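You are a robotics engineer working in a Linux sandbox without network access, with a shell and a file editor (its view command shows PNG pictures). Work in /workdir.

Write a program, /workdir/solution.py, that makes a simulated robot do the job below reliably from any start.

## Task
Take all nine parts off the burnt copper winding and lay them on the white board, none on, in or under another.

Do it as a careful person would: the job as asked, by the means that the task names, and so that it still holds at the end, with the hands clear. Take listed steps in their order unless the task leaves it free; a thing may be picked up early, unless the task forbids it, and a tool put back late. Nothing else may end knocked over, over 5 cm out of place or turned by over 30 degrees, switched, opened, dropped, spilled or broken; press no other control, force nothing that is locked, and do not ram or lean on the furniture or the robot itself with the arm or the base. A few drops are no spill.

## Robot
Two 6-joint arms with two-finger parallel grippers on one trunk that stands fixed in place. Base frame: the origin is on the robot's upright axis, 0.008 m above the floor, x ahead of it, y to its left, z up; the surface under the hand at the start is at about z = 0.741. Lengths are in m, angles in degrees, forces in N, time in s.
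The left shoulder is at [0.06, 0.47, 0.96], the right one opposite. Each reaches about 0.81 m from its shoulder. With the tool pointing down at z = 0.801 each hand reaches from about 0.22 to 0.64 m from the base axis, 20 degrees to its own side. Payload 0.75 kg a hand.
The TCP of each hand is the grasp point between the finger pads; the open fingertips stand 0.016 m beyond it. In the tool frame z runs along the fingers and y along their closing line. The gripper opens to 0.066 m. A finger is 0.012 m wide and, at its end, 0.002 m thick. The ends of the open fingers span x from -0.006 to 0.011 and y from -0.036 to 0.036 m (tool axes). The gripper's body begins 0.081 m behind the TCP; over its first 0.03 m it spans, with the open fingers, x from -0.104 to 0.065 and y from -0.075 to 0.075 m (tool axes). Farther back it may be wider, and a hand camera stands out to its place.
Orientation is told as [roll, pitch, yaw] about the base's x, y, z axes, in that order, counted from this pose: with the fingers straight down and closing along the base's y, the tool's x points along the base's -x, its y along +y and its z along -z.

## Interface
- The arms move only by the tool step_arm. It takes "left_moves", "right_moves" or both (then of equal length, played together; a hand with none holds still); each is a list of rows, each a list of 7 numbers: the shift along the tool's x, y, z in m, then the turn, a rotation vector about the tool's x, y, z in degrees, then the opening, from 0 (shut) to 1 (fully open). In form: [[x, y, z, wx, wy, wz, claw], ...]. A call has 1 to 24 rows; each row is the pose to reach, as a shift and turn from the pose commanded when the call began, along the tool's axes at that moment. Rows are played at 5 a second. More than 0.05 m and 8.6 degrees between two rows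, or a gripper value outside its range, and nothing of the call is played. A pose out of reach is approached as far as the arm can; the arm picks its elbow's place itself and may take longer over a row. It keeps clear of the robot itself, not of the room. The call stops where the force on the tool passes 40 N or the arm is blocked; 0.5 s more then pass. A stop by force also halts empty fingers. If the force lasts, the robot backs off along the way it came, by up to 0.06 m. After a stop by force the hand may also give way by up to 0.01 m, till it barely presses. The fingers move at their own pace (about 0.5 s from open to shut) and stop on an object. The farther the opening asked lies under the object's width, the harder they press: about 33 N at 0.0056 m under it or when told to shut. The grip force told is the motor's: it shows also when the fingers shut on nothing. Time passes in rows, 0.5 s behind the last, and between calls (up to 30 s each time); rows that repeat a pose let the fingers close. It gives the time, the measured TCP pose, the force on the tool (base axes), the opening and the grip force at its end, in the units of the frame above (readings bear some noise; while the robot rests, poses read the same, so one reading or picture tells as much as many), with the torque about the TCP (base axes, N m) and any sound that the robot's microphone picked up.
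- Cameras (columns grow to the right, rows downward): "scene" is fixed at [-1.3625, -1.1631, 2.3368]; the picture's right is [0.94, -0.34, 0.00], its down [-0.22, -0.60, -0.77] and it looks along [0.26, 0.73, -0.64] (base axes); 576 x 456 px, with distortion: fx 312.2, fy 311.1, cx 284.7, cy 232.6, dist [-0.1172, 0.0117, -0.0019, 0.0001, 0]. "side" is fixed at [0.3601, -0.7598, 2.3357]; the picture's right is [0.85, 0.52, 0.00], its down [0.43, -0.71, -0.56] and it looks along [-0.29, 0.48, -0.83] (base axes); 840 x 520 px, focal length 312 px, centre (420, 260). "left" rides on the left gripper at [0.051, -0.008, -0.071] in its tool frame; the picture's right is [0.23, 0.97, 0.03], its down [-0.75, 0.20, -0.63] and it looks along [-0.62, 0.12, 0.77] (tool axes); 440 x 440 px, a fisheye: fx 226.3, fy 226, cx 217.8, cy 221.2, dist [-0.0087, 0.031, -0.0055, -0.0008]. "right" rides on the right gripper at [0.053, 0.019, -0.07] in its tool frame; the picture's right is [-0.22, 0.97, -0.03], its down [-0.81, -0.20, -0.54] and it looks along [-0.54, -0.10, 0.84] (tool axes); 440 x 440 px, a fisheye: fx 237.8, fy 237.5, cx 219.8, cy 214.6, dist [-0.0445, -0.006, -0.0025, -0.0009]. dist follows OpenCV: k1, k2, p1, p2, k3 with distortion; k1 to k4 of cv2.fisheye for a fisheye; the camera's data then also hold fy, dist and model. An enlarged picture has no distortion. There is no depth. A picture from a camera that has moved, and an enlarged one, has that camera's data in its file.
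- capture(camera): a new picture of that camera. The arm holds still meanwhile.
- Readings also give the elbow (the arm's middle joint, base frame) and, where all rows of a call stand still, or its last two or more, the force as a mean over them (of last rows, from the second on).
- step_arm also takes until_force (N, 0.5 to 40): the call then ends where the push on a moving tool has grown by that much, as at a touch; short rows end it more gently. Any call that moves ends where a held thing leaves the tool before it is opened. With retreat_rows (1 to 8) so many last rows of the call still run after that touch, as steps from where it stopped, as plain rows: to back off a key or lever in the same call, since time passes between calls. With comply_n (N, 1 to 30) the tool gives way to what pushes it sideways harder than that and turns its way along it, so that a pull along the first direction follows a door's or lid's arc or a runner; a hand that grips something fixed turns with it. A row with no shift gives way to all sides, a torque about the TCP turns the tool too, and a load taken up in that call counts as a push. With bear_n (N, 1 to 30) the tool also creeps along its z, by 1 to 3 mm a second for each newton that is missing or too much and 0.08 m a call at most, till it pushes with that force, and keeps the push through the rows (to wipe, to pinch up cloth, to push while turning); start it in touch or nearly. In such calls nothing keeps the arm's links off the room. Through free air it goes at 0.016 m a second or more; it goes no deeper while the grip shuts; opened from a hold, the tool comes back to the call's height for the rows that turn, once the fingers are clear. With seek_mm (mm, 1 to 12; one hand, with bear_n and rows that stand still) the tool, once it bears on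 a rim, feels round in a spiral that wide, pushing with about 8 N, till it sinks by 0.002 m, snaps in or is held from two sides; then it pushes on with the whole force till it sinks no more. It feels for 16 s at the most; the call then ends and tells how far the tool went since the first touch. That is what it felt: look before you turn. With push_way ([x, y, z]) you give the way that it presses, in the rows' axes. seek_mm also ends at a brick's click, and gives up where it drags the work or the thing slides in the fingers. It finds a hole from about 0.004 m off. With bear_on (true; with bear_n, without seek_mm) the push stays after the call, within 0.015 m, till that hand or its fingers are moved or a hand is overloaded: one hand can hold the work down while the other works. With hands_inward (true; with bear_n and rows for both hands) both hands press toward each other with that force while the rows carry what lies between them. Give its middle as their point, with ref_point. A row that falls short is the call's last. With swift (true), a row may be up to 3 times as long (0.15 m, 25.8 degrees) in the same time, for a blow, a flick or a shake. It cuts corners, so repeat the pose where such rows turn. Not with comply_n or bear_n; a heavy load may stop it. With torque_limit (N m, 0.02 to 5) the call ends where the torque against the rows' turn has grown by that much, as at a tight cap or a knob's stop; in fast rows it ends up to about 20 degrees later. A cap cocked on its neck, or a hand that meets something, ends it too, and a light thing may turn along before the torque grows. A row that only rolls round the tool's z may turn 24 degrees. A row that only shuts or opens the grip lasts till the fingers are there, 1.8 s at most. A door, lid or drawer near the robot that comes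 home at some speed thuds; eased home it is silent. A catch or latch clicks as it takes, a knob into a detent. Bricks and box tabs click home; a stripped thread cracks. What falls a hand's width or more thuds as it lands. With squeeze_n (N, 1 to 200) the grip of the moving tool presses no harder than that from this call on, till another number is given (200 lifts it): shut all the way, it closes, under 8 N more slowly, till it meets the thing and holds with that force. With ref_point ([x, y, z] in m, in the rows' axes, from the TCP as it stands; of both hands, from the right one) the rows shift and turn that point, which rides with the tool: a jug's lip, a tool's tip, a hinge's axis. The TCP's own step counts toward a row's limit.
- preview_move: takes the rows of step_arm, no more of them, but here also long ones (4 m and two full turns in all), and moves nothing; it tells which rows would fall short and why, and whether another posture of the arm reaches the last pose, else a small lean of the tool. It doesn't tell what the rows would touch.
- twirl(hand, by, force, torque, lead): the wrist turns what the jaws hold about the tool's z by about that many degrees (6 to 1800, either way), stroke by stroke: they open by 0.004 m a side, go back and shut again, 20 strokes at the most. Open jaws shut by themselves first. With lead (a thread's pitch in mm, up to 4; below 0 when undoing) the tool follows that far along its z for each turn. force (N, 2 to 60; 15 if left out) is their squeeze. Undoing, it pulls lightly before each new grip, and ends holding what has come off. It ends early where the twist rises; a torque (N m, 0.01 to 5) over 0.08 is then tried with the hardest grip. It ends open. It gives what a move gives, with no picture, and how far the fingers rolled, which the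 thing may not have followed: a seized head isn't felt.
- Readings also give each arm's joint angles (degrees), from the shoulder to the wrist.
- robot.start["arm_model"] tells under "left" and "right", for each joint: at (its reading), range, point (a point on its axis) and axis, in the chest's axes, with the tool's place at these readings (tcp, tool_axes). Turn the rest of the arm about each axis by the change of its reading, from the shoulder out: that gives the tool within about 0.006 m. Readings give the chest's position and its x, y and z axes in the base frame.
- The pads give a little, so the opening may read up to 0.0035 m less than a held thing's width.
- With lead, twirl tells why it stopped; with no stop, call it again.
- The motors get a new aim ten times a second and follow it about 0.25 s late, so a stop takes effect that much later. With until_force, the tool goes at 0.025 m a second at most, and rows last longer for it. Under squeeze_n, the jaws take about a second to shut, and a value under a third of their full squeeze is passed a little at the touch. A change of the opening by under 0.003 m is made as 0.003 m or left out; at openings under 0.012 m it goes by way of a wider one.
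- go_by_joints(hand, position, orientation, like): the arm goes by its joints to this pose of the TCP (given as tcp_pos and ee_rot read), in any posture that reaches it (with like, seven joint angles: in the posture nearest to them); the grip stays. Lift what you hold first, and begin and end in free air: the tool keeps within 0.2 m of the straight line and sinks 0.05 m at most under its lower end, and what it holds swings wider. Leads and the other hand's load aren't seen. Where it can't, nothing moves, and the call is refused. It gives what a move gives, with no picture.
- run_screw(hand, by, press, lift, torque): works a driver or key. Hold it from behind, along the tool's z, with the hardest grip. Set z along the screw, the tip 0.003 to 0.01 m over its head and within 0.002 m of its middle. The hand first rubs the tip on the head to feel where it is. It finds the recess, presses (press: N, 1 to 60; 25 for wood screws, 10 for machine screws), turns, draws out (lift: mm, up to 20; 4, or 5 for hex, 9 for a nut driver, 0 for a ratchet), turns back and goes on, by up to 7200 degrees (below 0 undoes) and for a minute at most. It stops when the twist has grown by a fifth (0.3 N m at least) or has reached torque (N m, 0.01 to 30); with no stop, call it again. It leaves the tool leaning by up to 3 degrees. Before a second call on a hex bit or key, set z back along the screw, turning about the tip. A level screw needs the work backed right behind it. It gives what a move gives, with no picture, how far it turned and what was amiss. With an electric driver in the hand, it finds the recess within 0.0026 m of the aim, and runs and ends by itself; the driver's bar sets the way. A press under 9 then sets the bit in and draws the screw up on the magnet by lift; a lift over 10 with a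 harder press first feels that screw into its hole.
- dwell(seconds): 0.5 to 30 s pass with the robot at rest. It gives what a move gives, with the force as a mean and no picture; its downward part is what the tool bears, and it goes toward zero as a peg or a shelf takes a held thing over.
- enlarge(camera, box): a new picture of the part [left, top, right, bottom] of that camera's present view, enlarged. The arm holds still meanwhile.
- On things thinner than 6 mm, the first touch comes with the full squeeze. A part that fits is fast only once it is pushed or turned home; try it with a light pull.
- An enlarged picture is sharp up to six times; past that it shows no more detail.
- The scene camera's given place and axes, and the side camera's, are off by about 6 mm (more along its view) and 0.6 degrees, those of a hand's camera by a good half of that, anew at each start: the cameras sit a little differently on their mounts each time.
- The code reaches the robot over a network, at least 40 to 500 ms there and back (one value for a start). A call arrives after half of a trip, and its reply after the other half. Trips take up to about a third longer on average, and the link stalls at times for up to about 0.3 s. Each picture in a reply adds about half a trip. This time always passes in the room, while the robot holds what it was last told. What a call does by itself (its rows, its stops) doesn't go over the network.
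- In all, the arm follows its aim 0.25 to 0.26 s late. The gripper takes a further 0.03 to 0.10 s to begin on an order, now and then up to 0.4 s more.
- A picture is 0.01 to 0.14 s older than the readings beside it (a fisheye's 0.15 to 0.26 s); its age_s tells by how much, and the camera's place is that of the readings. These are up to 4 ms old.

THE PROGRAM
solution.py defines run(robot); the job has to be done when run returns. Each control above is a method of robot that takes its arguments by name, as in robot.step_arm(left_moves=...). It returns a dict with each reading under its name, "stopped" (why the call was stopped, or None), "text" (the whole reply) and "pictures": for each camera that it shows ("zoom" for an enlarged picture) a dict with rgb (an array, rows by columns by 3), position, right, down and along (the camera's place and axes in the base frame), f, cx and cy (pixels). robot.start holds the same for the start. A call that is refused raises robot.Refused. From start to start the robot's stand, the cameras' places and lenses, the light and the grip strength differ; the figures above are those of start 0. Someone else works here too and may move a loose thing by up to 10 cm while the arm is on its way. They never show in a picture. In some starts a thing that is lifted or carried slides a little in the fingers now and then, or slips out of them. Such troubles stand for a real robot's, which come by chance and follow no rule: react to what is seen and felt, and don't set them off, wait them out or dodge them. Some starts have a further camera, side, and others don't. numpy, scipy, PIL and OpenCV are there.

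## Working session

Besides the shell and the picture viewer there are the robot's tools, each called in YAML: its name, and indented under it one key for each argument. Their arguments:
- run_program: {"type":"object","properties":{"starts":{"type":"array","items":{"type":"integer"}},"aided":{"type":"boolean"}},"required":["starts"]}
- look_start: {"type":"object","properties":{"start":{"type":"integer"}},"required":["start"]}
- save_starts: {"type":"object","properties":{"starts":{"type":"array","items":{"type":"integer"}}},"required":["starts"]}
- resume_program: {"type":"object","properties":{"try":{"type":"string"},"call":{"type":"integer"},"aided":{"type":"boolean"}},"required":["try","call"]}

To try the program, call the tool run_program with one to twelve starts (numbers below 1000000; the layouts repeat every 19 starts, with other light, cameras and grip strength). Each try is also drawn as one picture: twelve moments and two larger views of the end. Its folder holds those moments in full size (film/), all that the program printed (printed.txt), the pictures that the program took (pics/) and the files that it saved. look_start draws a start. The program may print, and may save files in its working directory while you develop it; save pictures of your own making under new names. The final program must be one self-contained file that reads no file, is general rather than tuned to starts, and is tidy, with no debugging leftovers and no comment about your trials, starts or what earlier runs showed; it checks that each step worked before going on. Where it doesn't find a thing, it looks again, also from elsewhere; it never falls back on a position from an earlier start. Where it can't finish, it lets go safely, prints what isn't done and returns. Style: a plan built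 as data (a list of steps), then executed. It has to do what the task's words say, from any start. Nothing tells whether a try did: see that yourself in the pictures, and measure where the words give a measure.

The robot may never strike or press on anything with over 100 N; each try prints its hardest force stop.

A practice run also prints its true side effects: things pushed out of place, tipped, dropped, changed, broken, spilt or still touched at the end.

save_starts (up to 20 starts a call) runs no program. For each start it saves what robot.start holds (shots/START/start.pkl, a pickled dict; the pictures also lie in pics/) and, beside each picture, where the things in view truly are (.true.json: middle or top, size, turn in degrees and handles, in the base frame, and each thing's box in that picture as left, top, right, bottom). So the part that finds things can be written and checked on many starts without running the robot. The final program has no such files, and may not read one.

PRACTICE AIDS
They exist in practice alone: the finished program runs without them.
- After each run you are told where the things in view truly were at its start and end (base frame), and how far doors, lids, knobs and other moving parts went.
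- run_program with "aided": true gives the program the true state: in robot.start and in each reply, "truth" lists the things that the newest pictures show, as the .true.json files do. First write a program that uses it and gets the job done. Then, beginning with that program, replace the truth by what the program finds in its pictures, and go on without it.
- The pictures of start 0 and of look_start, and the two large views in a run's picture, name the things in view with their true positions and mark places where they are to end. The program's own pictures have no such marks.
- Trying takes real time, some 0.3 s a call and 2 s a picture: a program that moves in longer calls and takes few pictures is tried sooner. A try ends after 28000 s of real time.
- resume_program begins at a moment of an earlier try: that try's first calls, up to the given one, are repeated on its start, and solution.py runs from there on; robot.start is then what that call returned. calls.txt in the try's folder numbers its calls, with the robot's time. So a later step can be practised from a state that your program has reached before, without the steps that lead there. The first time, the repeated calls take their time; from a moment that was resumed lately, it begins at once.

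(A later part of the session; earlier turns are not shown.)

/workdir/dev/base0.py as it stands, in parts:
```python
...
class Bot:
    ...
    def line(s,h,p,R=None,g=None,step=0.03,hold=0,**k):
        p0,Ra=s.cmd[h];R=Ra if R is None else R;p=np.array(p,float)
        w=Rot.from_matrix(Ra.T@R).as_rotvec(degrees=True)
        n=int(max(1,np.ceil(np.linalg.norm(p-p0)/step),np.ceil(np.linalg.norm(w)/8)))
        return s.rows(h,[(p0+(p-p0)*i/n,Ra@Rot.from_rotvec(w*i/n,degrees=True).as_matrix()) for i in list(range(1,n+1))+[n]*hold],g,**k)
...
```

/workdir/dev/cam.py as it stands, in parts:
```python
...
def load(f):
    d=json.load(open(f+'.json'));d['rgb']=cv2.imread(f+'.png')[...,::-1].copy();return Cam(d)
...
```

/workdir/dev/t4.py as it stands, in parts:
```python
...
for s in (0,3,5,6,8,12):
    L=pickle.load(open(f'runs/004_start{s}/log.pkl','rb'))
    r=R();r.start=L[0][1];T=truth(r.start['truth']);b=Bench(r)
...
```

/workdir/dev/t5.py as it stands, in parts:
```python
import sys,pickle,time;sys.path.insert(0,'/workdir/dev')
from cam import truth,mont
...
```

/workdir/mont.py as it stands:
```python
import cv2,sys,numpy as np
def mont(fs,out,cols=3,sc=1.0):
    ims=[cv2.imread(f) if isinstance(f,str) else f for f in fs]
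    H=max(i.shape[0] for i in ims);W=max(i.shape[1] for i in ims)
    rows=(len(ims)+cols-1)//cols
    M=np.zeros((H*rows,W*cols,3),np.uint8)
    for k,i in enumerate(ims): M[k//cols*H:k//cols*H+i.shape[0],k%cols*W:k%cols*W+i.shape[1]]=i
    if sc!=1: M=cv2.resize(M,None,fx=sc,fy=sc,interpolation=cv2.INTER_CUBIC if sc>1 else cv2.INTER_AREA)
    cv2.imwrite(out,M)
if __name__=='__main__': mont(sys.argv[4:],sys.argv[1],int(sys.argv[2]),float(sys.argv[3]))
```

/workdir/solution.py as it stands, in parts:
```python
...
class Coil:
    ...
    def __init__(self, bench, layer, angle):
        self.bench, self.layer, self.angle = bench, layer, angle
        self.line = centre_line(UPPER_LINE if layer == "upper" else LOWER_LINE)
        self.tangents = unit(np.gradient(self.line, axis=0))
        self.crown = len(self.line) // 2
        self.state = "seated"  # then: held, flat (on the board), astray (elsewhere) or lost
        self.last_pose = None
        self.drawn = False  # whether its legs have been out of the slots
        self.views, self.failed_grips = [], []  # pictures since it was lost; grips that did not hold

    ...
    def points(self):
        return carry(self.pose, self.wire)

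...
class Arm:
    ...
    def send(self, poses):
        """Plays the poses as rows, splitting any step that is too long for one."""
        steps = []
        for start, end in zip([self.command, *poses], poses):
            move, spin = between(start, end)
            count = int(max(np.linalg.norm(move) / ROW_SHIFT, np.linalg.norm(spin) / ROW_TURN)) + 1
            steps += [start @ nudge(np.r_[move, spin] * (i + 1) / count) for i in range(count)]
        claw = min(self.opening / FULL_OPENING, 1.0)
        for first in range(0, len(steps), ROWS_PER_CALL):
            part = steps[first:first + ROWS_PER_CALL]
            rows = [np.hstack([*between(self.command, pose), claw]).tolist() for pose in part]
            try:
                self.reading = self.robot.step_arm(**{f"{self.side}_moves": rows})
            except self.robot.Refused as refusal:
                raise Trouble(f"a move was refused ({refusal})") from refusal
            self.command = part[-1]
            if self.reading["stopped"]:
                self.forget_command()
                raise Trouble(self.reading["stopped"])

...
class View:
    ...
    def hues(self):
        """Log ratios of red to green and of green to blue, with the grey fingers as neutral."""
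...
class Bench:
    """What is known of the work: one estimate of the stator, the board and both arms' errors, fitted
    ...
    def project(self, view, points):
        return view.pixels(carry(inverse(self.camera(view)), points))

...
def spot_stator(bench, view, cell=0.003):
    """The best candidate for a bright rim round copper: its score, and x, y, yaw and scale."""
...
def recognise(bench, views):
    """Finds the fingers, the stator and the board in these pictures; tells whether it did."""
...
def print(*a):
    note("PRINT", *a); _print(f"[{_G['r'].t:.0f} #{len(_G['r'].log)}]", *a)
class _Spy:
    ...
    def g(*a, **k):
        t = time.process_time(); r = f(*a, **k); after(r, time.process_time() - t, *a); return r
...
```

```bash
cd /workdir && ls runs/005_start0 && cut -c1-260 runs/005_start0/trace.txt | grep -v "    go " | head -130
```

```text
calls.txt
film
film.png
log.pkl
pics
printed.txt
solution.py
trace.txt
[  18.4 #10] STATE True [463.1 167.5 852.2] -44.7 0.998 [ 481.2 -183.3  739.5] -0.2 [419.3 378.4] [-1.4 -0.   0.   4.3 -1.4 -0. ] [ 3.   2.5 -2.2] [-0.8  0.3 -0.3  1.8  1.1  2.4] [-2.1 -0.3 -1.5] 2.8s
[  24.2 #12]   look right True {'stator': 125, 'board': 31} play [-0.1  0.2  0.5 -0.1 -0.2  0. ] 0.1s
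[  33.1 #15]   look right True {'stator': 81, 'board': 72} play [ 0.4  0.7 -0.1  0.1  0.1  0. ] 0.1s
[  36.4 #17]   look right True {'stator': 139, 'board': 12} play [-0.1 -0.3  0.2 -0.1 -0.1  0. ] 0.1s
[  45.4 #20]   look right True {'stator': 103, 'board': 89} play [-0.3  0.5 -0.9 -0.2 -0.1  0.1] 0.1s
[  45.4 #20] STATE None [461.  165.5 851.6] -44.7 0.995 [ 479.2 -185.1  739.3] -0.2 [418.3 378.2] [-1.6 -0.   0.2  4.1 -1.6 -0.2] [ 3.1  2.5 -2.2] [-1.2  0.5 -0.3  2.   1.6  2. ] [-2.3 -0.4 -1.6] 0.4s
[  55.6 #24]   look left True {'stator': 151, 'board': 21} play [-0.7  0.8  0.3  0.   0.1 -0.1] 0.1s
[  58.2 #26]   look left True {'stator': 88, 'board': 108} play [ 0.3  0.8 -0.8  0.  -0.1 -0.1] 0.1s
[  65.3 #29]   look left True {'stator': 156, 'board': 13} play [-0.9  0.2  0.3 -0.1  0.  -0. ] 0.1s
[  70.4 #31]   look left True {'stator': 133, 'board': 75} play [-0.7 -0.1  0.1 -0.1  0.1  0.1] 0.1s
[  70.4 #31] STATE None [462.3 165.5 851.5] -44.9 0.996 [ 480.7 -185.4  739. ] -0.2 [419.1 378.6] [-1.8  0.1 -0.   4.4 -1.6 -0.5] [ 3.   2.5 -2.2] [-1.3  0.6 -0.5  2.   1.6  2. ] [-2.3 -0.4 -1.6] 0.5s
[  70.4 #31] PLAN upper 270 seated  left i 30 depth 16.0 lean 30 beta 0 [-32.2  47.4  59.7 -34.3  82.   18.6] 1.0s
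[  76.5 #32]     pick.go l 20 p [434 134 955] e [ 1.4  1.  -2.9] F [-16.3, 10.1, -2.4] w 30.0  
[  76.5 #33]   look left True {'stator': 92, 'board': 56} play [-0.9  0.2  0.6 -0.1  0.   0.2] 0.1s
[  78.5 #34]     pick.slide l 4 p [425 126 934] e [ 1.3  0.5 -2.7] F [4.9, -0.4, 4.9] w 30.0  
[  79.4 #35]     pick.settle l 1 p [423 125 930] e [-0.6 -0.2 -6.4] F [18.2, -10.2, 0.2] w 30.0  
[  80.3 #36]     pick.settle l 1 p [423 124 938] e [-0.6 -1.1  0.9] F [-0.5, 0.5, -6.2] w 30.0  
[  81.2 #37]     pick.settle l 1 p [422 124 937] e [-1.1 -0.9  0.4] F [16.8, -10.3, -0.3] w 30.0  
[  82.9 #38]     pick.slide l 5 p [416 117 916] e [0.6 1.3 1.4] F [4.2, -1.2, 5.5] w 30.0  
[  83.8 #39]     pick.settle l 1 p [416 116 914] e [ 0.9  0.3 -0.5] F [-16.2, 11.6, -1.0] w 30.0  
[  85.1 #40]     pick.set_opening l 2 p [418 120 912] e [ 3.1  3.9 -3.2] F [-12.8, 11.0, 1.6] w 16.3  
[  85.1 #40] PRINT While trying to take off the upper coil from 270 degrees: the fingers shut to 16 mm, which is not the wire.
[  86.5 #41]     recover.set_opening l 2 p [416 117 912] e [ 1.4  1.  -2.8] F [-7.8, 5.6, 0.5] w 26.4  
[  88.4 #42]     recover.slide l 6 p [433 132 952] e [-0.1 -2.7 -3.4] F [-1.8, 0.2, -7.1] w 26.4  
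[  90.9 #44]   look left True {'stator': 127, 'board': 36} play [-1.2  0.6  0.3 -0.   0.1  0.1] 0.2s
[  95.1 #46]   look left True {'stator': 144, 'board': 27} play [-0.3 -0.1 -0.3 -0.   0.1 -0.1] 0.2s
[  95.1 #46] PLAN upper 270 seated  left i 30 depth 16.0 lean 45 beta 0 [-59.1  51.7  58.2  38.5  88.1 -24.6] 1.1s
[ 101.7 #47]     pick.go l 21 p [386  96 933] e [-0.6 -4.3 -0.4] F [-8.5, 16.9, -1.0] w 30.0  
[ 101.7 #48]   look left True {'stator': 89, 'board': 7} play [-1.2 -0.6 -0.4  0.2  0.2 -0.1] 0.2s
[ 103.6 #49]     pick.slide l 4 p [398 111 912] e [-0.6 -3.8 -3.1] F [10.8, -19.6, -1.8] w 30.0  
[ 104.5 #50]     pick.settle l 1 p [398 115 915] e [-0.1 -0.2 -0.5] F [8.9, -19.7, -1.5] w 30.0  
[ 106.2 #51]     pick.slide l 5 p [408 128 894] e [-2.  -0.  -4.4] F [6.3, -13.3, 0.4] w 30.0  
[ 107.2 #52]     pick.settle l 1 p [408 130 898] e [-2.3  1.7 -0.6] F [-9.8, 13.3, -7.1] w 30.6  
[ 108.5 #53]     pick.set_opening l 2 p [405 128 896] e [-5.5 -0.  -2.3] F [-10.4, 10.3, 0.3] w 16.3  
[ 108.5 #53] PRINT While trying to take off the upper coil from 270 degrees: the fingers shut to 16 mm, which is not the wire.
[ 109.8 #54]     recover.set_opening l 2 p [407 129 897] e [-3.5  1.1 -1. ] F [-6.8, 5.4, -4.3] w 26.6  
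[ 111.7 #55]     recover.slide l 6 p [390 101 942] e [ 6.6 -1.4 10. ] F [-9.2, 17.9, -2.5] w 26.2  
[ 115.8 #57]   look left True {'stator': 137, 'board': 86} play [-0.5  0.1  0.2  0.  -0.1 -0.1] 0.2s
[ 119.4 #59]   look left True {'stator': 146, 'board': 79} play [-0.7  0.1 -0.5  0.  -0.1 -0. ] 0.2s
[ 119.4 #59]  FIT flat upper 270 2 score 0.09 shown 0.16 agree 1.00 False [0.08, 0.09] c [761.2 483.8 748. ] dir -138 tilt 90 face 1.00 | true lower d [262.2 249.8 -88. ] yaw 60.0 tilt 0 | off plan [347.  366.1 -98.9] 178
[ 126.9 #62]   look left True {'stator': 137, 'board': 24} play [-0.4  0.  -0.7 -0.   0.   0.1] 0.2s
[ 126.9 #62]  FIT flat upper 270 3 score 0.09 shown 0.16 agree 1.00 False [0.08, 0.09] c [759.3 482.9 747.9] dir -137 tilt 90 face 1.00 | true lower d [260.3 248.9 -88.1] yaw 60.0 tilt 0 | off plan [345.1 365.3 -99. ] 179
[ 126.9 #62]  FIT free upper 270 3 score 0.26 shown 0.95 agree 0.84 True [-4.32, 0.24, 0.26, 0.23] c [436.8  99.  906.1] dir -26 tilt 140 face 0.03 | true upper d [-23.2   2.   56.1] yaw -90.0 tilt 0 | off plan [ 22.6 -18.6  59.1] 141
[ 138.2 #65]   look right True {'stator': 73, 'board': 105} play [-0.7  0.9 -0.1 -0.1  0.1  0.1] 0.2s
[ 138.2 #65]  FIT flat upper 270 4 score 0.09 shown 0.15 agree 1.00 False [0.09, 0.09] c [542.3 413.7 744.9] dir 46 tilt 87 face -1.00 | true lower d [ 43.3 179.7 -91.1] yaw 60.0 tilt 0 | off plan [ 128.1  296.1 -102.1] 179
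[ 138.2 #65]  FIT free upper 270 4 score 0.28 shown 0.90 agree 0.77 True [-1.3, 0.24, 0.28, 0.28] c [462.6 259.9 875.6] dir -96 tilt 61 face -0.81 | true upper d [ 3.6 25.9 25.6] yaw 90.0 tilt 0 | off plan [ 48.4 142.3  28.7] 84
[ 153.1 #69]   look left True {'stator': 159, 'board': 42} play [-0.8 -0.3  0.3  0.1  0.1 -0. ] 0.2s
[ 153.1 #69]  FIT flat upper 270 5 score 0.09 shown 0.16 agree 1.00 False [0.07, 0.09] c [761.6 484.5 747.7] dir -138 tilt 90 face 1.00 | true lower d [262.6 250.5 -88.3] yaw 60.0 tilt 0 | off plan [347.3 366.9 -99.3] 178
[ 153.1 #69]  FIT free upper 270 5 score 0.16 shown 0.84 agree 0.69 True [-4.36, 0.16, 0.02, 0.12] c [416.  138.1 882.4] dir 118 tilt 87 face 0.52 | true upper d [16.   7.1 32.4] yaw -150.0 tilt 0 | off plan [ 1.8 20.5 35.4] 145
[ 160.2 #71]   look left True {'stator': 134, 'board': 89} play [ 0.2  0.2 -0.6  0.  -0.   0.1] 0.2s
[ 160.2 #71]  FIT flat upper 270 6 score 0.09 shown 0.16 agree 1.00 False [0.08, 0.09] c [759.9 483.8 747.8] dir -136 tilt 90 face 1.00 | true lower d [260.9 249.8 -88.2] yaw 60.0 tilt 0 | off plan [345.7 366.1 -99.2] 179
[ 160.2 #71]  FIT free upper 270 6 score 0.13 shown 0.95 agree 0.75 True [-4.36, 0.12, 0.07, 0.13] c [438.8 100.9 904.3] dir -27 tilt 138 face 0.06 | true upper d [-21.2   3.9  54.3] yaw -90.0 tilt 0 | off plan [ 24.5 -16.7  57.3] 138
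[ 168.5 #73]   look left True {'stator': 119, 'board': 65} play [-0.9 -0.5  0.6  0.1 -0.1  0.1] 0.2s
[ 168.5 #73]  FIT flat upper 270 7 score 0.09 shown 0.16 agree 1.00 False [0.08, 0.09] c [761.  484.  747.6] dir -137 tilt 90 face 1.00 | true lower d [262.  250.  -88.4] yaw 60.0 tilt 0 | off plan [346.8 366.4 -99.4] 179
[ 168.5 #73]  FIT free upper 270 7 score 0.09 shown 0.95 agree 0.64 True [-4.52, 0.08, 0.08, 0.09] c [443.  112.9 897.6] dir -43 tilt 121 face -0.30 | true upper d [-17.   15.9  47.6] yaw -90.0 tilt 0 | off plan [28.8 -4.7 50.6] 171
[ 181.4 #76]   look left True {'stator': 144} play [-0.9  0.3 -0.1 -0.3 -0.   0. ] 0.2s
[ 181.4 #76]  FIT flat upper 270 8 score 0.10 shown 0.16 agree 1.00 False [0.1, 0.1] c [736.4 500.5 747.7] dir 72 tilt 90 face 1.00 | true lower d [237.4 266.5 -88.3] yaw 60.0 tilt 0 | off plan [322.2 382.9 -99.3] 93
[ 181.4 #76]  FIT free upper 270 8 score 0.07 shown 0.95 agree 0.62 True [-4.42, 0.03, 0.07, 0.0] c [444.3 114.  895.7] dir -46 tilt 120 face -0.35 | true upper d [-15.7  17.   45.7] yaw -90.0 tilt 0 | off plan [30.1 -3.6 48.7] 168
[ 191.3 #78]   look left True {'stator': 127, 'board': 29} play [-0.5  0.8 -0.4 -0.1 -0.3  0.2] 0.2s
[ 191.3 #78]  FIT flat upper 270 9 score 0.13 shown 0.75 agree 0.71 False [0.13, 0.12] c [777.3 500.  744.7] dir -123 tilt 87 face -1.00 | true lower d [278.3 266.  -91.3] yaw 60.0 tilt 0 | off plan [ 363.   382.3 -102.2] 88
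[ 191.3 #78]  FIT free upper 270 9 score 0.12 shown 0.95 agree 0.67 True [-4.56, 0.11, 0.08, 0.12] c [444.2 113.8 896.1] dir -47 tilt 120 face -0.36 | true upper d [-15.8  16.8  46.1] yaw -90.0 tilt 0 | off plan [29.9 -3.9 49.1] 167
[ 201.4 #80]   look left True {'stator': 141, 'board': 73} play [ 0.   0.6 -0.2 -0.1 -0.1 -0.1] 0.2s
[ 201.4 #80]  FIT flat upper 270 10 score 0.13 shown 0.75 agree 0.71 False [0.13, 0.12] c [776.9 499.9 744.6] dir -122 tilt 87 face -1.00 | true lower d [277.9 265.9 -91.4] yaw 60.0 tilt 0 | off plan [ 362.7  382.3 -102.4] 88
[ 201.4 #80]  FIT free upper 270 10 score 0.12 shown 0.75 agree 0.65 True [-4.44, 0.05, 0.12, 0.08] c [397.9 142.3 880.9] dir 108 tilt 91 face -0.09 | true upper d [-2.1 11.3 30.9] yaw -150.0 tilt 0 | off plan [-16.4  24.7  33.9] 165
[ 218.0 #83]   look right True {'stator': 29, 'board': 93} play [ 1.   0.2 -1.   0.1 -0.1 -0.2] 0.2s
[ 218.0 #83]  FIT flat upper 270 11 score 0.13 shown 0.74 agree 0.70 False [0.13, 0.13] c [777.9 499.  744.9] dir -125 tilt 87 face -1.00 | true lower d [278.9 265.  -91.1] yaw 60.0 tilt 0 | off plan [ 363.7  381.3 -102.1] 87
[ 218.0 #83]  FIT free upper 270 11 score 0.08 shown 0.95 agree 0.66 True [-4.59, 0.07, 0.08, 0.02] c [443.3 113.4 896.1] dir -45 tilt 121 face -0.39 | true upper d [-16.7  16.4  46.1] yaw -90.0 tilt 0 | off plan [29.1 -4.2 49.1] 167
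[ 234.7 #86]   look left True {'stator': 144, 'board': 58} play [-0.1  0.4  0.3  0.1 -0.1  0. ] 0.2s
[ 234.7 #86]  FIT flat upper 270 12 score 0.13 shown 0.74 agree 0.72 False [0.13, 0.13] c [776.3 498.6 745. ] dir -123 tilt 87 face -1.00 | true lower d [277.3 264.6 -91. ] yaw 60.0 tilt 0 | off plan [ 362.1  380.9 -101.9] 88
[ 234.7 #86]  FIT free upper 270 12 score 0.12 shown 0.95 agree 0.67 True [-4.45, 0.11, 0.12, 0.08] c [443.3 113.2 895.6] dir -46 tilt 120 face -0.38 | true upper d [-16.7  16.2  45.6] yaw -90.0 tilt 0 | off plan [29.1 -4.5 48.6] 167
[ 234.7 #86] PRINT While trying to take off the upper coil from 270 degrees: it is nowhere to be seen.
[ 245.7 #88]   look left True {'stator': 145, 'board': 80} play [ 0.1  0.8  0.5 -0.  -0.1 -0. ] 0.2s
[ 250.0 #90]   look left True {'stator': 148, 'board': 42} play [-0.3  0.1 -0.6 -0.1 -0.  -0.1] 0.2s
[ 250.0 #90] PLAN upper 270 seated  left i 30 depth 16.0 lean 15 beta 0 [-49.2  44.8  60.3  10.8  78.4  -9.3] 1.0s
[ 257.0 #91]     pick.go l 24 p [406 111 961] e [ 4.3  0.5 10.2] F [-4.8, 5.5, 0.5] w 30.0  
[ 257.9 #92]     pick.go l 1 p [406 111 961] e [5.  0.2 9.9] F [-13.1, 14.5, -3.2] w 30.0  
[ 257.9 #93]   look left True {'stator': 114, 'board': 33} play [-1.1  0.2  0.   0.2  0.1 -0. ] 0.2s
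[ 260.0 #94]     pick.slide l 4 p [411 116 937] e [6.2 0.1 9.9] F [2.6, -3.1, 5.4] w 30.0  
[ 261.1 #95]     pick.settle l 1 p [405 116 926] e [ 0.8  0.2 -1.2] F [1.8, -0.9, 3.2] w 30.0  
[ 262.8 #96]     pick.slide l 5 p [411 120 903] e [ 1.4 -0.5 -0.1] F [2.0, -2.7, 5.1] w 30.0  
[ 264.1 #97]     pick.set_opening l 2 p [409 119 902] e [-0.1 -2.1 -1.1] F [-1.2, -0.2, 4.9] w 13.5  
[ 268.6 #98]     pick.slide l 19 p [ 409  120 1017] e [-0.6 -0.2 -0.5] F [-14.1, 14.0, -7.9] w 10.8 pop 
[ 268.6 #98]  LAY cost 1.6 rows 13 lean 41 drop 9 [ 351.5 -154.1  747.7] face 1.0 [-54.1  66.2  58.4 -53.3  30.6 -17.2]
[ 273.1 #99]     lay.go l 17 p [ 367 -112  857] e [ 3.   1.1 -3.9] F [3.0, -1.5, 3.8] w 10.8  
[ 273.1 #100]   look left True {'stator': 1, 'board': 50} play [-0.5  0.1  1.3  0.2  0.1  0.1] 0.2s
[ 274.9 #101]     lay.slide l 3 p [ 367 -112  835] e [ 3.4  0.6 -4. ] F [4.4, -1.4, 4.0] w 10.8  
[ 275.9 #102]     lay.settle l 1 p [ 363 -110  828] e [ -1.1   2.2 -11.4] F [13.7, -18.1, -6.4] w 10.8  
[ 276.8 #103]     lay.settle l 1 p [ 364 -112  838] e [-0.2  0.7 -1.6] F [14.5, -18.6, -5.9] w 10.8  
[ 279.5 #104]     lay.slide l 10 p [368 -91 774] e [ 2.7 -1.6  8.5] F [0.8, -3.5, 4.3] w 10.1  
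[ 280.8 #105]     lay.set_opening l 2 p [369 -91 771] e [ 3.2 -0.9  5.1] F [3.0, -3.9, 3.7] w 22.0  
[ 282.5 #106]     lay.slide l 5 p [366 -57 808] e [0.9 0.8 3.8] F [9.6, -12.8, -7.9] w 22.0  
[ 290.5 #109]   look right True {'stator': 2, 'board': 70} play [-0.9  0.6 -0.3 -0.1 -0.2  0.2] 0.2s
[ 294.7 #111]   look right True {'stator': 1, 'board': 78} play [-0.6 -0.   0.5  0.1 -0.1  0.1] 0.2s
[ 294.7 #111]  FIT flat upper 270 2 score 0.36 shown 1.00 agree 0.98 True [0.31, 0.36] c [ 341.5 -162.5  748.8] dir 87 tilt 90 face 1.00 | true upper d [-0.5 -2.5 -1.2] yaw -92.0 tilt 89 | off plan [-10.   -8.4   1.1] 2
[ 294.7 #111] PLAN upper 270 flat close right i 30 depth 11.5 lean 0 beta 0 [53.1 50.6 80.3 -2.  47.5 52.3] 1.1s
[ 298.9 #112]     pick.go r 8 p [346 -97 810] e [0.8 1.3 2.2] F [-8.6, -12.5, 0.4] w 30.0  
[ 298.9 #113]   look right True {'stator': 0, 'board': 50} play [-1.1 -0.9  0.2  0.3 -0.3  0.2] 0.2s
[ 300.9 #114]     pick.slide r 4 p [344 -95 784] e [-0.2  2.2  1. ] F [2.4, 3.2, 4.3] w 30.0  
[ 301.9 #115]     pick.settle r 1 p [343 -96 782] e [-1.1  0.8 -1. ] F [2.3, 3.4, 5.3] w 30.0  
[ 302.8 #116]     pick.settle r 1 p [343 -99 781] e [-1.3 -2.  -2.4] F [3.8, 4.5, 1.2] w 30.0  
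[ 303.7 #117]     pick.settle r 1 p [344 -97 784] e [-0.2  0.3  1. ] F [-8.5, -11.1, 1.3] w 30.0  
[ 305.4 #118]     pick.slide r 5 p [345 -95 760] e [1.3 2.1 2.4] F [-4.0, -3.0, 4.8] w 30.0  
[ 306.3 #119]     pick.settle r 1 p [345 -94 760] e [1.2 2.4 1.9] F [5.0, 7.1, 7.6] w 30.0  
[ 307.6 #120]     pick.set_opening r 2 p [346 -96 760] e [1.5 1.1 1.6] F [5.3, 7.1, 6.8] w 11.2  
[ 309.3 #121]     pick.slide r 5 p [ 344 -100  786] e [-0.6 -3.1 -2.1] F [0.8, 0.4, -8.2] w 11.2  
[ 309.3 #121]  LAY cost -5.6 rows 6 lean 0 drop 0 [ 605.5 -319.5  748.9] face 1.0 [ 18.8  57.8  65.5  -1.9  55.  -74.3]
[ 314.1 #122]     lay.go r 20 p [ 546 -311  794] e [-3.6 -1.4 -4.3] F [-13.5, -4.0, 1.7] w 11.2  
[ 314.1 #123]   look right True {'board': 33} play [-1.6 -0.2 -0.4  0.1 -0.2  0.2] 0.2s
[ 316.0 #124]     lay.slide r 3 p [ 546 -312  770] e [-3.8 -1.2 -4.8] F [4.6, 2.1, 3.4] w 11.2  
[ 316.9 #125]     lay.settle r 1 p [ 548 -313  773] e [-2.2 -1.4 -2.4] F [-14.5, -6.4, 2.0] w 11.2  
[ 317.8 #126]     lay.settle r 1 p [ 551 -311  775] e [ 0.9  0.1 -0. ] F [-15.7, -6.1, 1.5] w 11.2  
[ 319.1 #127]     lay.slide r 3 p [ 553 -310  759] e [2.9 1.1 1.7] F [-10.4, -4.0, 2.9] w 11.2  
[ 320.4 #128]     lay.set_opening r 2 p [ 553 -310  759] e [3.4 1.4 1.5] F [-15.1, -5.4, 3.1] w 22.2  
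[ 322.1 #129]     lay.slide r 5 p [ 553 -310  810] e [3.5 1.3 2.6] F [3.8, 1.9, -6.1] w 22.2  
[ 325.1 #131]   look right True {'stator': 3, 'board': 77} play [-0.4 -0.5  0.   0.1 -0.1  0.1] 0.2s
[ 328.5 #133]   look right True {'stator': 1, 'board': 61} play [-0.3  0.1  0.3  0.1  0.1  0. ] 0.2s
[ 328.5 #133]  FIT flat upper 270 2 score 0.44 shown 1.00 agree 1.00 True [0.38, 0.44] c [ 608.9 -318.2  749.1] dir -178 tilt 90 face 1.00 | true upper d [ 0.9 -2.2 -0.9] yaw 3.0 tilt 89 | off plan [3.4 1.4 0.2] 3
[ 328.5 #133] PLAN upper 210 seated  left i 30 depth 16.0 lean 45 beta 0 [-50.3  18.5 114.1  67.3  28.   -7.4] 1.4s
[ 334.6 #134]     pick.go r 16 p [ 323 -476 1136] e [-4.1 -6.   4.4] F [9.9, 0.6, 8.3] w 65.9  
[ 338.7 #135]     pick.go l 17 p [357 211 934] e [-4.   3.7 -0.3] F [0.6, -2.2, 5.2] w 30.0  
[ 338.7 #136]   look left True {'stator': 108, 'board': 21} play [-0.7 -0.6  0.7 -0.2 -0.1 -0.2] 0.2s
[ 338.7 #136] PRINT While trying to take off the upper coil from 210 degrees: a coil is no longer where it was.
[ 342.1 #138]  FIT gone upper 270 2 score 0.00 shown 1.00 agree 0.39 True [] c [ 613.6 -317.   749.1] dir -178 tilt 90 face 1.00 | true upper d [ 5.6 -1.  -0.9] yaw 3.0 tilt 89 | off plan [4.7 1.1 0. ] 0
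[ 342.1 #138]   look left True {'stator': 153, 'board': 62} play [-0.1  0.2 -0.1  0.1 -0.1  0.1] 0.2s
[ 342.1 #138]  FIT flat upper 210 2 score 0.09 shown 0.16 agree 1.00 False [0.09, 0.09] c [409.  190.9 749.2] dir -112 tilt 90 face 1.00 | true lower d [ 29.   25.9 -86.8] yaw -180.0 tilt 0 | off plan [ 13.2   7.9 -98.7] 124
[ 345.2 #140]   look left True {'stator': 125, 'board': 52} play [ 0.3 -0.3  0.3  0.1 -0.   0.2] 0.2s
[ 345.2 #140]  FIT flat upper 210 3 score 0.10 shown 0.18 agree 1.00 False [0.1, 0.1] c [410.6 455.  749.2] dir 86 tilt 90 face 1.00 | true lower d [ -9.4 221.  -86.8] yaw 120.0 tilt 0 | off plan [ 14.8 272.  -98.6] 126
[ 345.2 #140]  FIT free upper 210 3 score 0.43 shown 0.97 agree 0.95 True [-0.57, 0.23, 0.33, 0.43] c [456.2 101.5 903.7] dir -52 tilt 141 face 0.47 | true upper d [-3.8  4.5 53.7] yaw -90.0 tilt 0 | off plan [ 60.4 -81.5  55.8] 141
[ 360.2 #144]   look right True {'stator': 5, 'board': 77} play [-0.1 -0.4 -0.1  0.  -0.1  0.1] 0.2s
[ 360.2 #144]  FIT flat upper 270 3 score 0.14 shown 0.52 agree 0.91 False [0.14, 0.14] c [450.   39.1 749.2] dir 174 tilt 90 face 1.00 | true lower d [ 30.  -57.9 -86.8] yaw -120.0 tilt 0 | off plan [-158.9  357.3    0.1] 9
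```

```bash
cd /workdir && grep -E "STATE|PRINT|FIT|PLAN|LAY" runs/005_start12/trace.txt | cut -c1-235 | sed 's/While trying to//' | awk '!s[substr($0,14)]++' | head -60
```

```text
[  17.0 #10] STATE True [435.1  35.  861.5] -6.3 0.945 [ 416.6 -315.7  755.2] -6.2 [418.8 378.9] [ 0.   0.4  0.2  2.1  0.7 -4.2] [ 0.1 -0.4  4. ] [-0.3 -0.   0.1  1.5 -0.1  1.7] [0.  1.9 1.4] 2.7s
[  41.5 #20] STATE None [435.1  34.9 862.9] -6.2 0.948 [ 416.7 -315.6  756.2] -6.3 [419.3 378.5] [-0.   0.3 -0.1  2.2  1.  -4.4] [ 0.1 -0.4  4. ] [-0.4 -0.1 -0.   1.7 -0.   1.7] [-0.   1.7  1.4] 0.4s
[  65.3 #31] STATE None [434.6  34.9 862.6] -6.1 0.947 [ 416.9 -315.6  756.1] -6.2 [418.9 378.4] [-0.3  0.3 -0.1  2.3  1.  -4.9] [ 0.  -0.5  4. ] [-0.4 -0.1 -0.   1.7 -0.   1.6] [-0.   1.7  1.4] 0.5s
[  65.3 #31] PLAN upper 270 seated  right i 30 depth 16.0 lean 38 beta 0 [41.9 41.3 72.  35.  43.5 24.1] 1.2s
[  83.5 #39]  LAY cost 0.6 rows 6 lean 48 drop 10 [ 344.7 -337.7  764.4] face 1.0 [ 52.7  51.4  91.7 -35.   76.5  61.7]
[ 101.7 #51]  FIT flat upper 270 2 score 0.50 shown 1.00 agree 1.00 True [0.45, 0.5] c [ 342.8 -318.6  765. ] dir 99 tilt 90 face 1.00 | true upper d [ 0.8 -0.6  0. ] yaw -82.0 tilt 89 | off plan [-1.8 19.2  0.6] 0
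[ 101.7 #51] PLAN upper 270 flat close right i 30 depth 11.0 lean 0 beta 0 [ 37.   33.6 110.3  -1.6  36.2  26.6] 0.4s
[ 115.3 #60]  LAY cost -5.7 rows 6 lean 0 drop 0 [ 529.4 -461.4  765.4] face 1.0 [  2.8  42.1  93.6  -1.6  44.4 -83. ]
[ 131.3 #71]  FIT flat upper 270 2 score 0.44 shown 1.00 agree 1.00 True [0.38, 0.44] c [ 528.7 -461.7  765. ] dir 174 tilt 90 face 1.00 | true upper d [ 2.7  2.3 -0. ] yaw -6.0 tilt 89 | off plan [-0.8 -0.3 -0.5] 0
[ 131.3 #71] PLAN upper 210 seated  right i 30 depth 16.0 lean 38 beta 0 [ 65.4  40.8  72.8 -37.9  42.5 -28.4] 2.0s
[ 149.4 #81]  LAY cost 0.6 rows 6 lean 48 drop 10 [ 327.3 -316.8  764.8] face 1.0 [  0.1  48.8  97.5  35.2  72.4 -64.7]
[ 168.2 #93]  FIT flat upper 210 2 score 0.43 shown 1.00 agree 0.98 True [0.39, 0.43] c [ 328.7 -320.1  764.8] dir -51 tilt 90 face 1.00 | true upper d [-2.3  3.9 -0.2] yaw 128.0 tilt 89 | off plan [ 1.3 -3.3 -0. ] 0
[ 168.2 #93] PLAN upper 210 flat close right i 30 depth 11.0 lean 0 beta 0 [ 19.9  31.1 115.3  -1.6  33.7 -20.6] 0.5s
[ 180.4 #101]  LAY cost -2.2 rows 6 lean 0 drop 0 [ 538.4 -375.2  764.9] face 1.0 [ 13.3  44.7  88.5  -1.6  46.9 107.5]
[ 200.7 #114]  FIT flat upper 210 2 score 0.48 shown 1.00 agree 1.00 True [0.43, 0.48] c [ 540.4 -374.6  764.8] dir 175 tilt 90 face 1.00 | true upper d [ 2.4  2.4 -0.2] yaw -5.0 tilt 89 | off plan [ 2.   0.7 -0.1] 1
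[ 200.7 #114] PLAN upper 150 seated  right i 30 depth 16.0 lean 47 beta 30 [ 49.5  53.7  53.7  45.9  50.4 -20.2] 1.8s
[ 206.6 #116] PRINT  take off the upper coil from 150 degrees: a coil is no longer where it was.
[ 214.0 #119]  FIT flat upper 150 2 score 0.28 shown 0.98 agree 0.98 False [0.28, 0.28] c [820.1 443.4 764.5] dir 53 tilt 90 face 1.00 | true lower d [340.1 351.4 -82.5] yaw 54.0 tilt 0 | off plan [438.1 370.9 -93.6] 119
[ 216.7 #121] PLAN upper 150 seated  right i 30 depth 16.0 lean 47 beta 30 [ 49.5  53.7  53.7  45.9  50.4 -20.1] 1.8s
[ 233.9 #127]  FIT flat upper 150 2 score 0.30 shown 0.93 agree 0.97 False [0.3, 0.29] c [812.5 433.4 762.2] dir 55 tilt 87 face -1.00 | true lower d [332.5 341.4 -84.8] yaw 54.0 tilt 0 | off plan [430.7 360.8 -95.8] 118
[ 237.6 #129]  FIT flat upper 150 3 score 0.30 shown 0.93 agree 0.97 False [0.3, 0.29] c [812.1 433.8 762.5] dir 54 tilt 87 face -1.00 | true lower d [332.1 341.8 -84.5] yaw 54.0 tilt 0 | off plan [430.3 361.2 -95.5] 118
[ 237.6 #129]  FIT free upper 150 3 score 0.26 shown 1.00 agree 0.89 True [-5.13, 0.26, 0.21, 0.26] c [449.5  10.1 876.8] dir -15 tilt 151 face -0.44 | true lower d [-16.5  47.1  29.8] yaw -66.0 tilt 0 | off plan [ 67.7 -62.5  18.8] 16
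[ 237.6 #129] PRINT  take off the upper coil from 150 degrees: no hand can both grip it and lay it down.
[ 237.6 #129] PRINT Could not take off the upper coil from 150 degrees.
[ 237.6 #129] PLAN upper 90 seated  right i 30 depth 16.0 lean 42 beta 20 [  57.7   58.1   43.6   -6.3   36.8 -108.6] 1.1s
[ 267.0 #141]  LAY cost 1.1 rows 6 lean 45 drop 16 [ 349.4 -297.8  762.5] face -1.0 [  5.6  51.2  89.6  27.4  77.4 -44.1]
[ 287.3 #153]  FIT flat upper 90 2 score 0.48 shown 1.00 agree 1.00 True [0.48, 0.43] c [ 353.6 -296.   762.2] dir -63 tilt 87 face -1.00 | true upper d [-1.4  5.  -0.8] yaw -63.0 tilt 87 | off plan [ 4.2  1.9 -0.2] 3
[ 287.3 #153] PLAN upper 90 flat close right i 46 depth 8.0 lean 3 beta 0 [ 33.1  30.2 117.   -6.9  33.3 -81.2] 0.5s
[ 301.3 #161]  LAY cost -2.1 rows 6 lean 3 drop 0 [ 385.9 -446.4  762.3] face -1.0 [  8.4  33.1 111.3  -0.5  38.5  11.9]
[ 319.1 #173]  FIT flat upper 90 2 score 0.45 shown 1.00 agree 1.00 True [0.45, 0.38] c [ 383.7 -446.7  762.1] dir 174 tilt 87 face -1.00 | true upper d [ 0.7  2.3 -0.9] yaw 174.0 tilt 87 | off plan [-2.2 -0.3 -0.2] 0
[ 319.1 #173] PLAN lower 240 seated  right i 30 depth 16.0 lean 23 beta 0 [ 54.   39.1  75.7  -1.5  42.8 -92. ] 1.5s
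[ 324.8 #175]  FIT gone upper 150 3 score 0.00 shown 0.62 agree 0.53 True [] c [455.6   9.2 876.8] dir -10 tilt 151 face -0.44 | true lower d [-10.4  46.2  29.8] yaw -66.0 tilt 0 | off plan [ 6.1 -0.9  0. ] 5
[ 324.8 #175] PRINT  take off the lower coil from 240 degrees: a coil is no longer where it was.
[ 337.7 #179]  FIT flat upper 150 2 score 0.31 shown 1.00 agree 1.00 False [0.31, 0.26] c [771.  347.  762.1] dir -130 tilt 87 face -1.00 | true lower d [291.  255.  -84.9] yaw 54.0 tilt 0 | off plan [ 321.5  336.9 -114.7] 114
[ 342.0 #181] PLAN lower 240 seated  right i 30 depth 16.0 lean 23 beta 0 [53.2 39.2 75.6 -1.1 42.8 86.9] 1.7s
[ 363.9 #192]  LAY cost 0.5 rows 9 lean 54 drop 0 [ 394.7 -242.9  774.1] face 1.0 [  5.8  52.2  92.3  52.4  70.4 124.3]
[ 385.6 #203]  FIT flat lower 240 2 score 0.28 shown 1.00 agree 0.89 False [0.18, 0.28] c [194.   62.3 774.5] dir -4 tilt 91 face 1.00 | true lower d [-167.    23.3  -72.5] yaw 174.0 tilt 0 | off plan [-200.7  305.2    0.4] 62
[ 391.7 #205]  FIT flat lower 240 3 score 0.45 shown 1.00 agree 0.99 True [0.12, 0.45] c [ 395.9 -244.6  774.4] dir -66 tilt 91 face 1.00 | true lower d [-2.1  5.4  0.4] yaw -66.0 tilt 90 | off plan [ 1.2 -1.7  0.3] 0
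[ 391.7 #205] PLAN lower 240 flat close right i 30 depth 16.0 lean 1 beta 0 [27.6 38.7 96.7 -0.2 44.6  0.5] 0.6s
[ 401.9 #212]  LAY cost 0.7 rows 6 lean 1 drop 0 [ 563.1 -288.7  774.3] face 1.0 [ 22.2  51.9  71.3  -2.2  56.  116.6]
[ 420.6 #224]  FIT flat lower 240 2 score 0.43 shown 1.00 agree 1.00 True [0.2, 0.43] c [ 560.5 -289.2  774.6] dir 174 tilt 91 face 1.00 | true lower d [1.5 3.8 0.6] yaw -6.0 tilt 90 | off plan [-2.6 -0.5  0.3] 0
[ 420.6 #224] PLAN lower 300 seated  right i 30 depth 16.0 lean 25 beta -10 [40.2 53.2 51.  19.4 61.   8.4] 0.7s
[ 435.9 #234]  LAY cost 0.5 rows 9 lean 54 drop 0 [ 415.2 -244.3  774.5] face 1.0 [  4.6  52.6  91.6  53.7  70.4 132.4]
[ 459.6 #245]  FIT flat lower 300 2 score 0.31 shown 0.93 agree 0.93 False [0.21, 0.31] c [190.6  43.8 774.9] dir -8 tilt 91 face 1.00 | true lower d [-170.4    4.8  -72.1] yaw 174.0 tilt 0 | off plan [-224.6  288.1    0.5] 73
[ 464.9 #247]  FIT flat lower 300 3 score 0.31 shown 0.93 agree 0.93 False [0.21, 0.31] c [190.5  44.4 775.1] dir -8 tilt 91 face 1.00 | true lower d [-170.5    5.4  -71.9] yaw 174.0 tilt 0 | off plan [-224.7  288.7    0.6] 73
[ 464.9 #247]  FIT free lower 300 3 score 0.46 shown 1.00 agree 1.00 True [0.24, 0.46, 0.46, 0.46] c [244.2 -29.9 813. ] dir 131 tilt 133 face 0.66 | true lower d [-116.8  -68.9  -34. ] yaw 174.0 tilt 0 | off plan [-171.   214.4   38.6
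[ 464.9 #247] PRINT  take off the lower coil from 300 degrees: it does not yet lie flat, free and wholly on the board.
[ 464.9 #247] PLAN lower 300 astray  right i 22 depth 16.0 lean 7 beta -10 [71.6 51.4 69.8 -7.7 53.5 80.1] 1.3s
[ 472.4 #249]  FIT gone lower 300 3 score 0.00 shown 0.44 agree 0.00 True [] c [243.1 -34.8 813.1] dir 132 tilt 133 face 0.66 | true lower d [-117.9  -73.8  -33.9] yaw 174.0 tilt 0 | off plan [-1.1 -4.9  0. ] 1
[ 472.4 #249] PRINT  take off the lower coil from 300 degrees: a coil is no longer where it was.
[ 475.6 #251]  FIT flat lower 300 2 score 0.34 shown 1.00 agree 0.97 False [0.3, 0.34] c [765.4 327.9 774.6] dir 37 tilt 91 face 1.00 | true lower d [285.4 235.9 -72.4] yaw 54.0 tilt 0 | off plan [521.2 357.8 -38.4] 111
[ 481.4 #253]  FIT flat lower 300 3 score 0.34 shown 1.00 agree 0.97 False [0.3, 0.34] c [765.1 327.1 774.6] dir 36 tilt 91 face 1.00 | true lower d [285.1 235.1 -72.4] yaw 54.0 tilt 0 | off plan [521.  357.  -38.5] 112
[ 481.4 #253]  FIT free lower 300 3 score 0.35 shown 0.75 agree 1.00 True [-4.77, 0.35, 0.34, 0.35] c [536.7 152.2 883.6] dir 118 tilt 76 face 0.88 | true lower d [56.7 60.2 36.6] yaw 54.0 tilt 0 | off plan [292.6 182.2  70.6] 78
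[ 481.4 #253] PRINT  take off the lower coil from 300 degrees: no hand can both grip it and lay it down.
[ 481.4 #253] PRINT Could not take off the lower coil from 300 degrees.
[ 481.4 #253] PRINT  pack the lower coil from 300 degrees: no hand can both grip it and lay it down.
[ 481.4 #253] PRINT Could not pack the lower coil from 300 degrees.
[ 481.4 #253] PRINT  take off the lower coil from 180 degrees: an upper coil still lies across it.
[ 481.4 #253] PRINT Could not take off the lower coil from 180 degrees.
[ 481.4 #253] PRINT  take off the lower coil from 120 degrees: an upper coil still lies across it.
```

```bash
cd /workdir && cat > dev/rp.py <<'EOF'
"""replay helpers"""
import sys,pickle,glob,time,re,os;sys.path.insert(0,'/workdir/dev');sys.path.insert(0,'/workdir')
import numpy as np,cv2
from mont import mont
class Stop(Exception): pass
class Replay:
    class Refused(Exception): pass
    def __init__(s,d,upto=10**9):
        s.start,s.log=pickle.load(open(d+'/log.pkl','rb'));s.i=0;s.upto=upto
        s.files=[f for f in sorted(glob.glob(d+'/pics/*.png'),key=lambda f:int(os.path.basename(f).split('_')[0])) if not os.path.basename(f).startswith('000_')]
        s.fileof={i:f for i,f in zip([i for i,e in enumerate(s.log) if e[0] in('capture','enlarge')],s.files)}
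    def reply(s,i):
        n,k,r=s.log[i]
        if i in s.fileof: r=dict(r,pictures={c:dict(p,rgb=cv2.imread(s.fileof[i])[...,::-1].copy()) for c,p in r['pictures'].items()})
        return r
    def _n(s,name,k):
        if s.i>=min(s.upto,len(s.log)): raise Stop
        assert s.log[s.i][0]==name and s.log[s.i][1].keys()==k.keys(),('diverged',s.i)
        s.i+=1;return s.reply(s.i-1)
    def step_arm(s,**k): return s._n('step_arm',k)
    def capture(s,**k): return s._n('capture',k)
    def enlarge(s,**k): return s._n('enlarge',k)
    def dwell(s,**k): return s._n('dwell',k)
def load_src(g,pat='[a-z]'):
    for f in sorted(glob.glob(f'/workdir/src/{pat}_*.py')): exec(compile(open(f).read(),f,'exec'),g)
    g.setdefault('trace',lambda *a:None)
def replay(d,upto,g):
    """runs the try's own program up to a call; leaves its names in g"""
    exec(compile(open(d+'/solution.py').read(),d+'/solution.py','exec'),g)
    g['_print']=lambda *a:None;g['_G']['echo']=1
    try: g['run'](Replay(d,upto))
    except Stop: pass
    import builtins;g['print']=g['_print']=builtins.print
    return g['_G']['b']
def views(g,b,r,upto=10**9):
    for i,(n,k,rep) in enumerate(r.log[:upto]):
        if n=='step_arm':
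            for a in b.arms:
                if a.side+'_moves' in k: a.reading=rep
        if n=='capture':
            a=[a for a in b.arms if a.side==k['camera']][0];v=g['View'](a,r.reply(i)['pictures'][a.side]);v.call=i+1;yield v
def draw(g,b,v,gain=1.2):
    im=np.clip(v.rgb[...,::-1]*gain,0,255).astype(np.uint8).copy()
    for c in b.coils:
        for p in b.project(v,c.points[::2] if c.state!='seated' else c.points[c.line[:,2]>0]): cv2.circle(im,np.rint(p).astype(int).tolist(),0,dict(seated=(255,255,0),flat=(0,255,0),astray=(0,255,255),held=(255,0,255),lost=(255,0,0))[c.state],-1)
    return im
EOF
cat > dev/t6.py <<'EOF'
from rp import *
load_src(globals())
ims=[]
for d in sys.argv[1:]:
    r=Replay(d);b=Bench(r);V=list(views(globals(),b,r,12))[:4]
    for v in V: print(np.round(spot_stator(b,v)[0],2),np.round(spot_stator(b,v)[1],3))
    print(recognise(b,V),b.state[:10].round(3))
    ims+=[draw(globals(),b,v) for v in V]
mont(ims,'tmp/m.png',4)
EOF
python dev/t6.py runs/005_start0 runs/005_start12
```

```text
0.66 [  0.456   0.142 -42.      1.04 ]
0.64 [  0.441   0.157 -60.      0.92 ]
0.0 [  0.    -0.8  150.     1.18]
0.42 [  0.456   0.154 -58.      0.92 ]
True [  0.73    0.463   0.167 -44.751   0.997   0.481  -0.183  -0.237   0.419
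   0.378]
0.12 [ 0.453  0.115 20.     0.72 ]
0.68 [ 4.29e-01  1.00e-03 -1.20e+01  1.02e+00]
0.43 [  0.42   -0.086 -34.      1.02 ]
0.87 [ 0.438  0.034 -4.     0.94 ]
True [ 0.746  0.435  0.035 -6.27   0.945  0.417 -0.316 -6.219  0.419  0.379]
```

View /workdir/tmp/m.png

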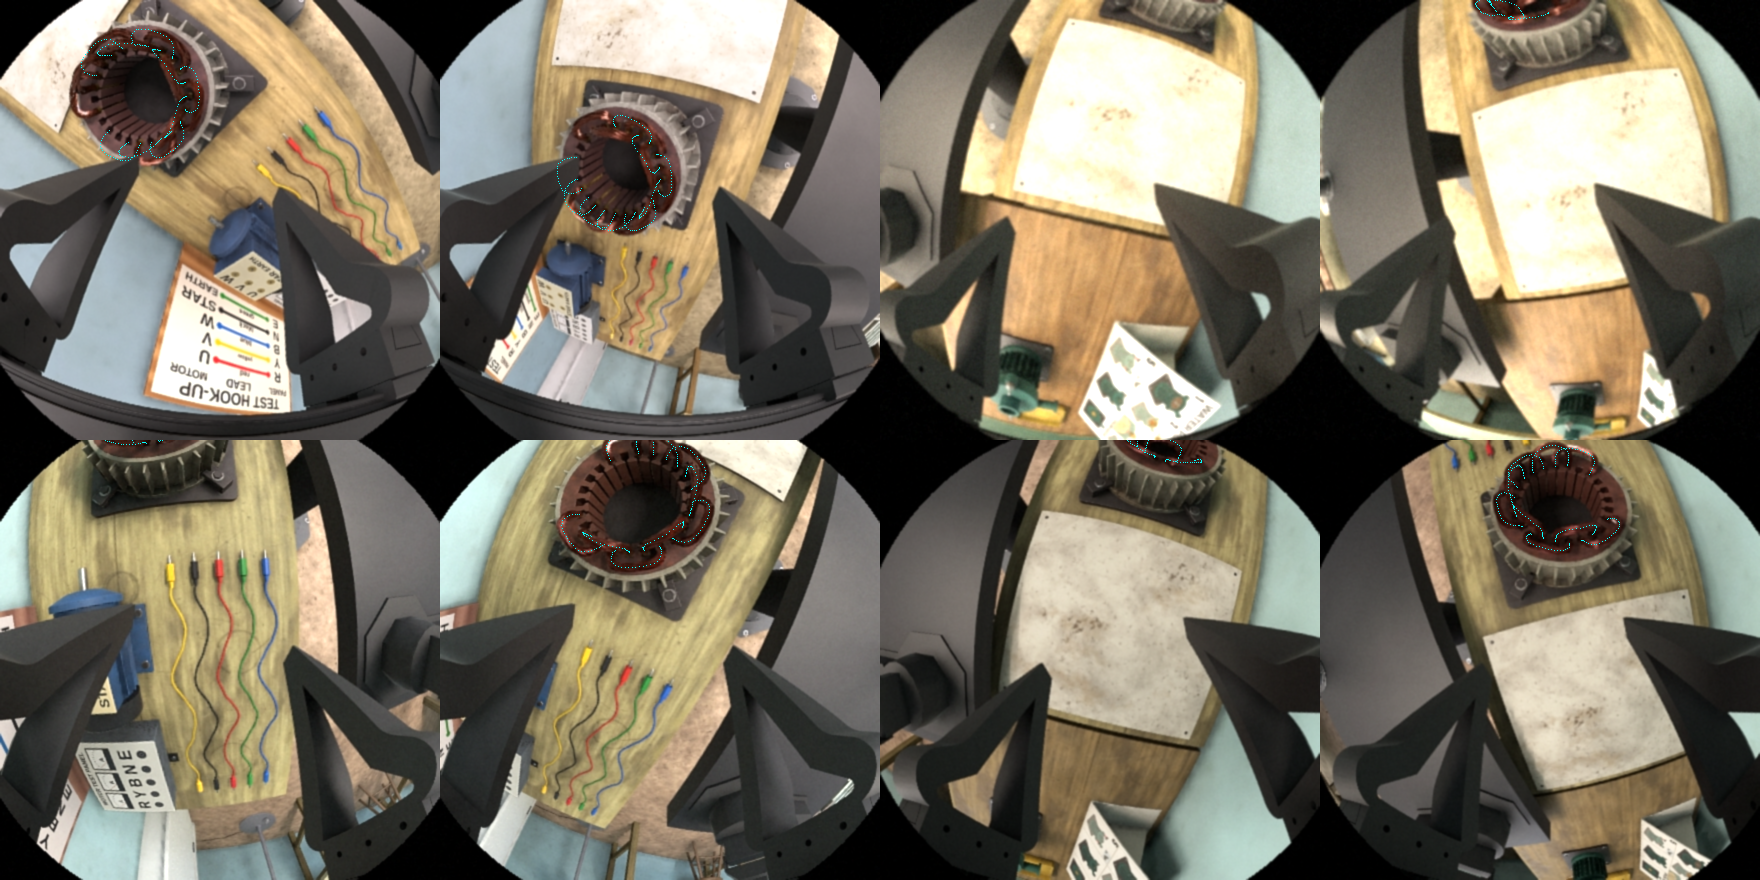

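```bash
cd /workdir && cat > dev/t7.py <<'EOF'
from rp import *
d=sys.argv[1];calls=list(map(int,sys.argv[2:]));G={};ims=[]
exec(compile(open(d+'/solution.py').read(),d+'/solution.py','exec'),G)
G['_print']=lambda *a:None;G['_G']['echo']=1
def after(v,dt,b,arm):
    n=len(G['_G']['r'].log)
    if n in calls:
        red,yel=v.hues();g=lambda a:cv2.cvtColor(np.clip(a*255,0,255).astype(np.uint8),cv2.COLOR_GRAY2BGR)
        im=draw(G,b,v);cv2.putText(im,str(n),(2,16),0,.6,(0,255,255))
        ims.extend([im,g(red),g((v.copper>0)*v.free*.8+.3*(1-v.free))] if os.environ.get('M') else [im])
G['_hook']('look',after)
try: G['run'](Replay(d,max(calls)))
except Stop: pass
mont(ims,'tmp/m.png',6 if os.environ.get('M') else min(len(ims),4),float(os.environ.get('S',.75)))
EOF
M=1 python dev/t7.py runs/005_start12 116 119 129 175 245 247 251 253
```

```text
(no output)
```

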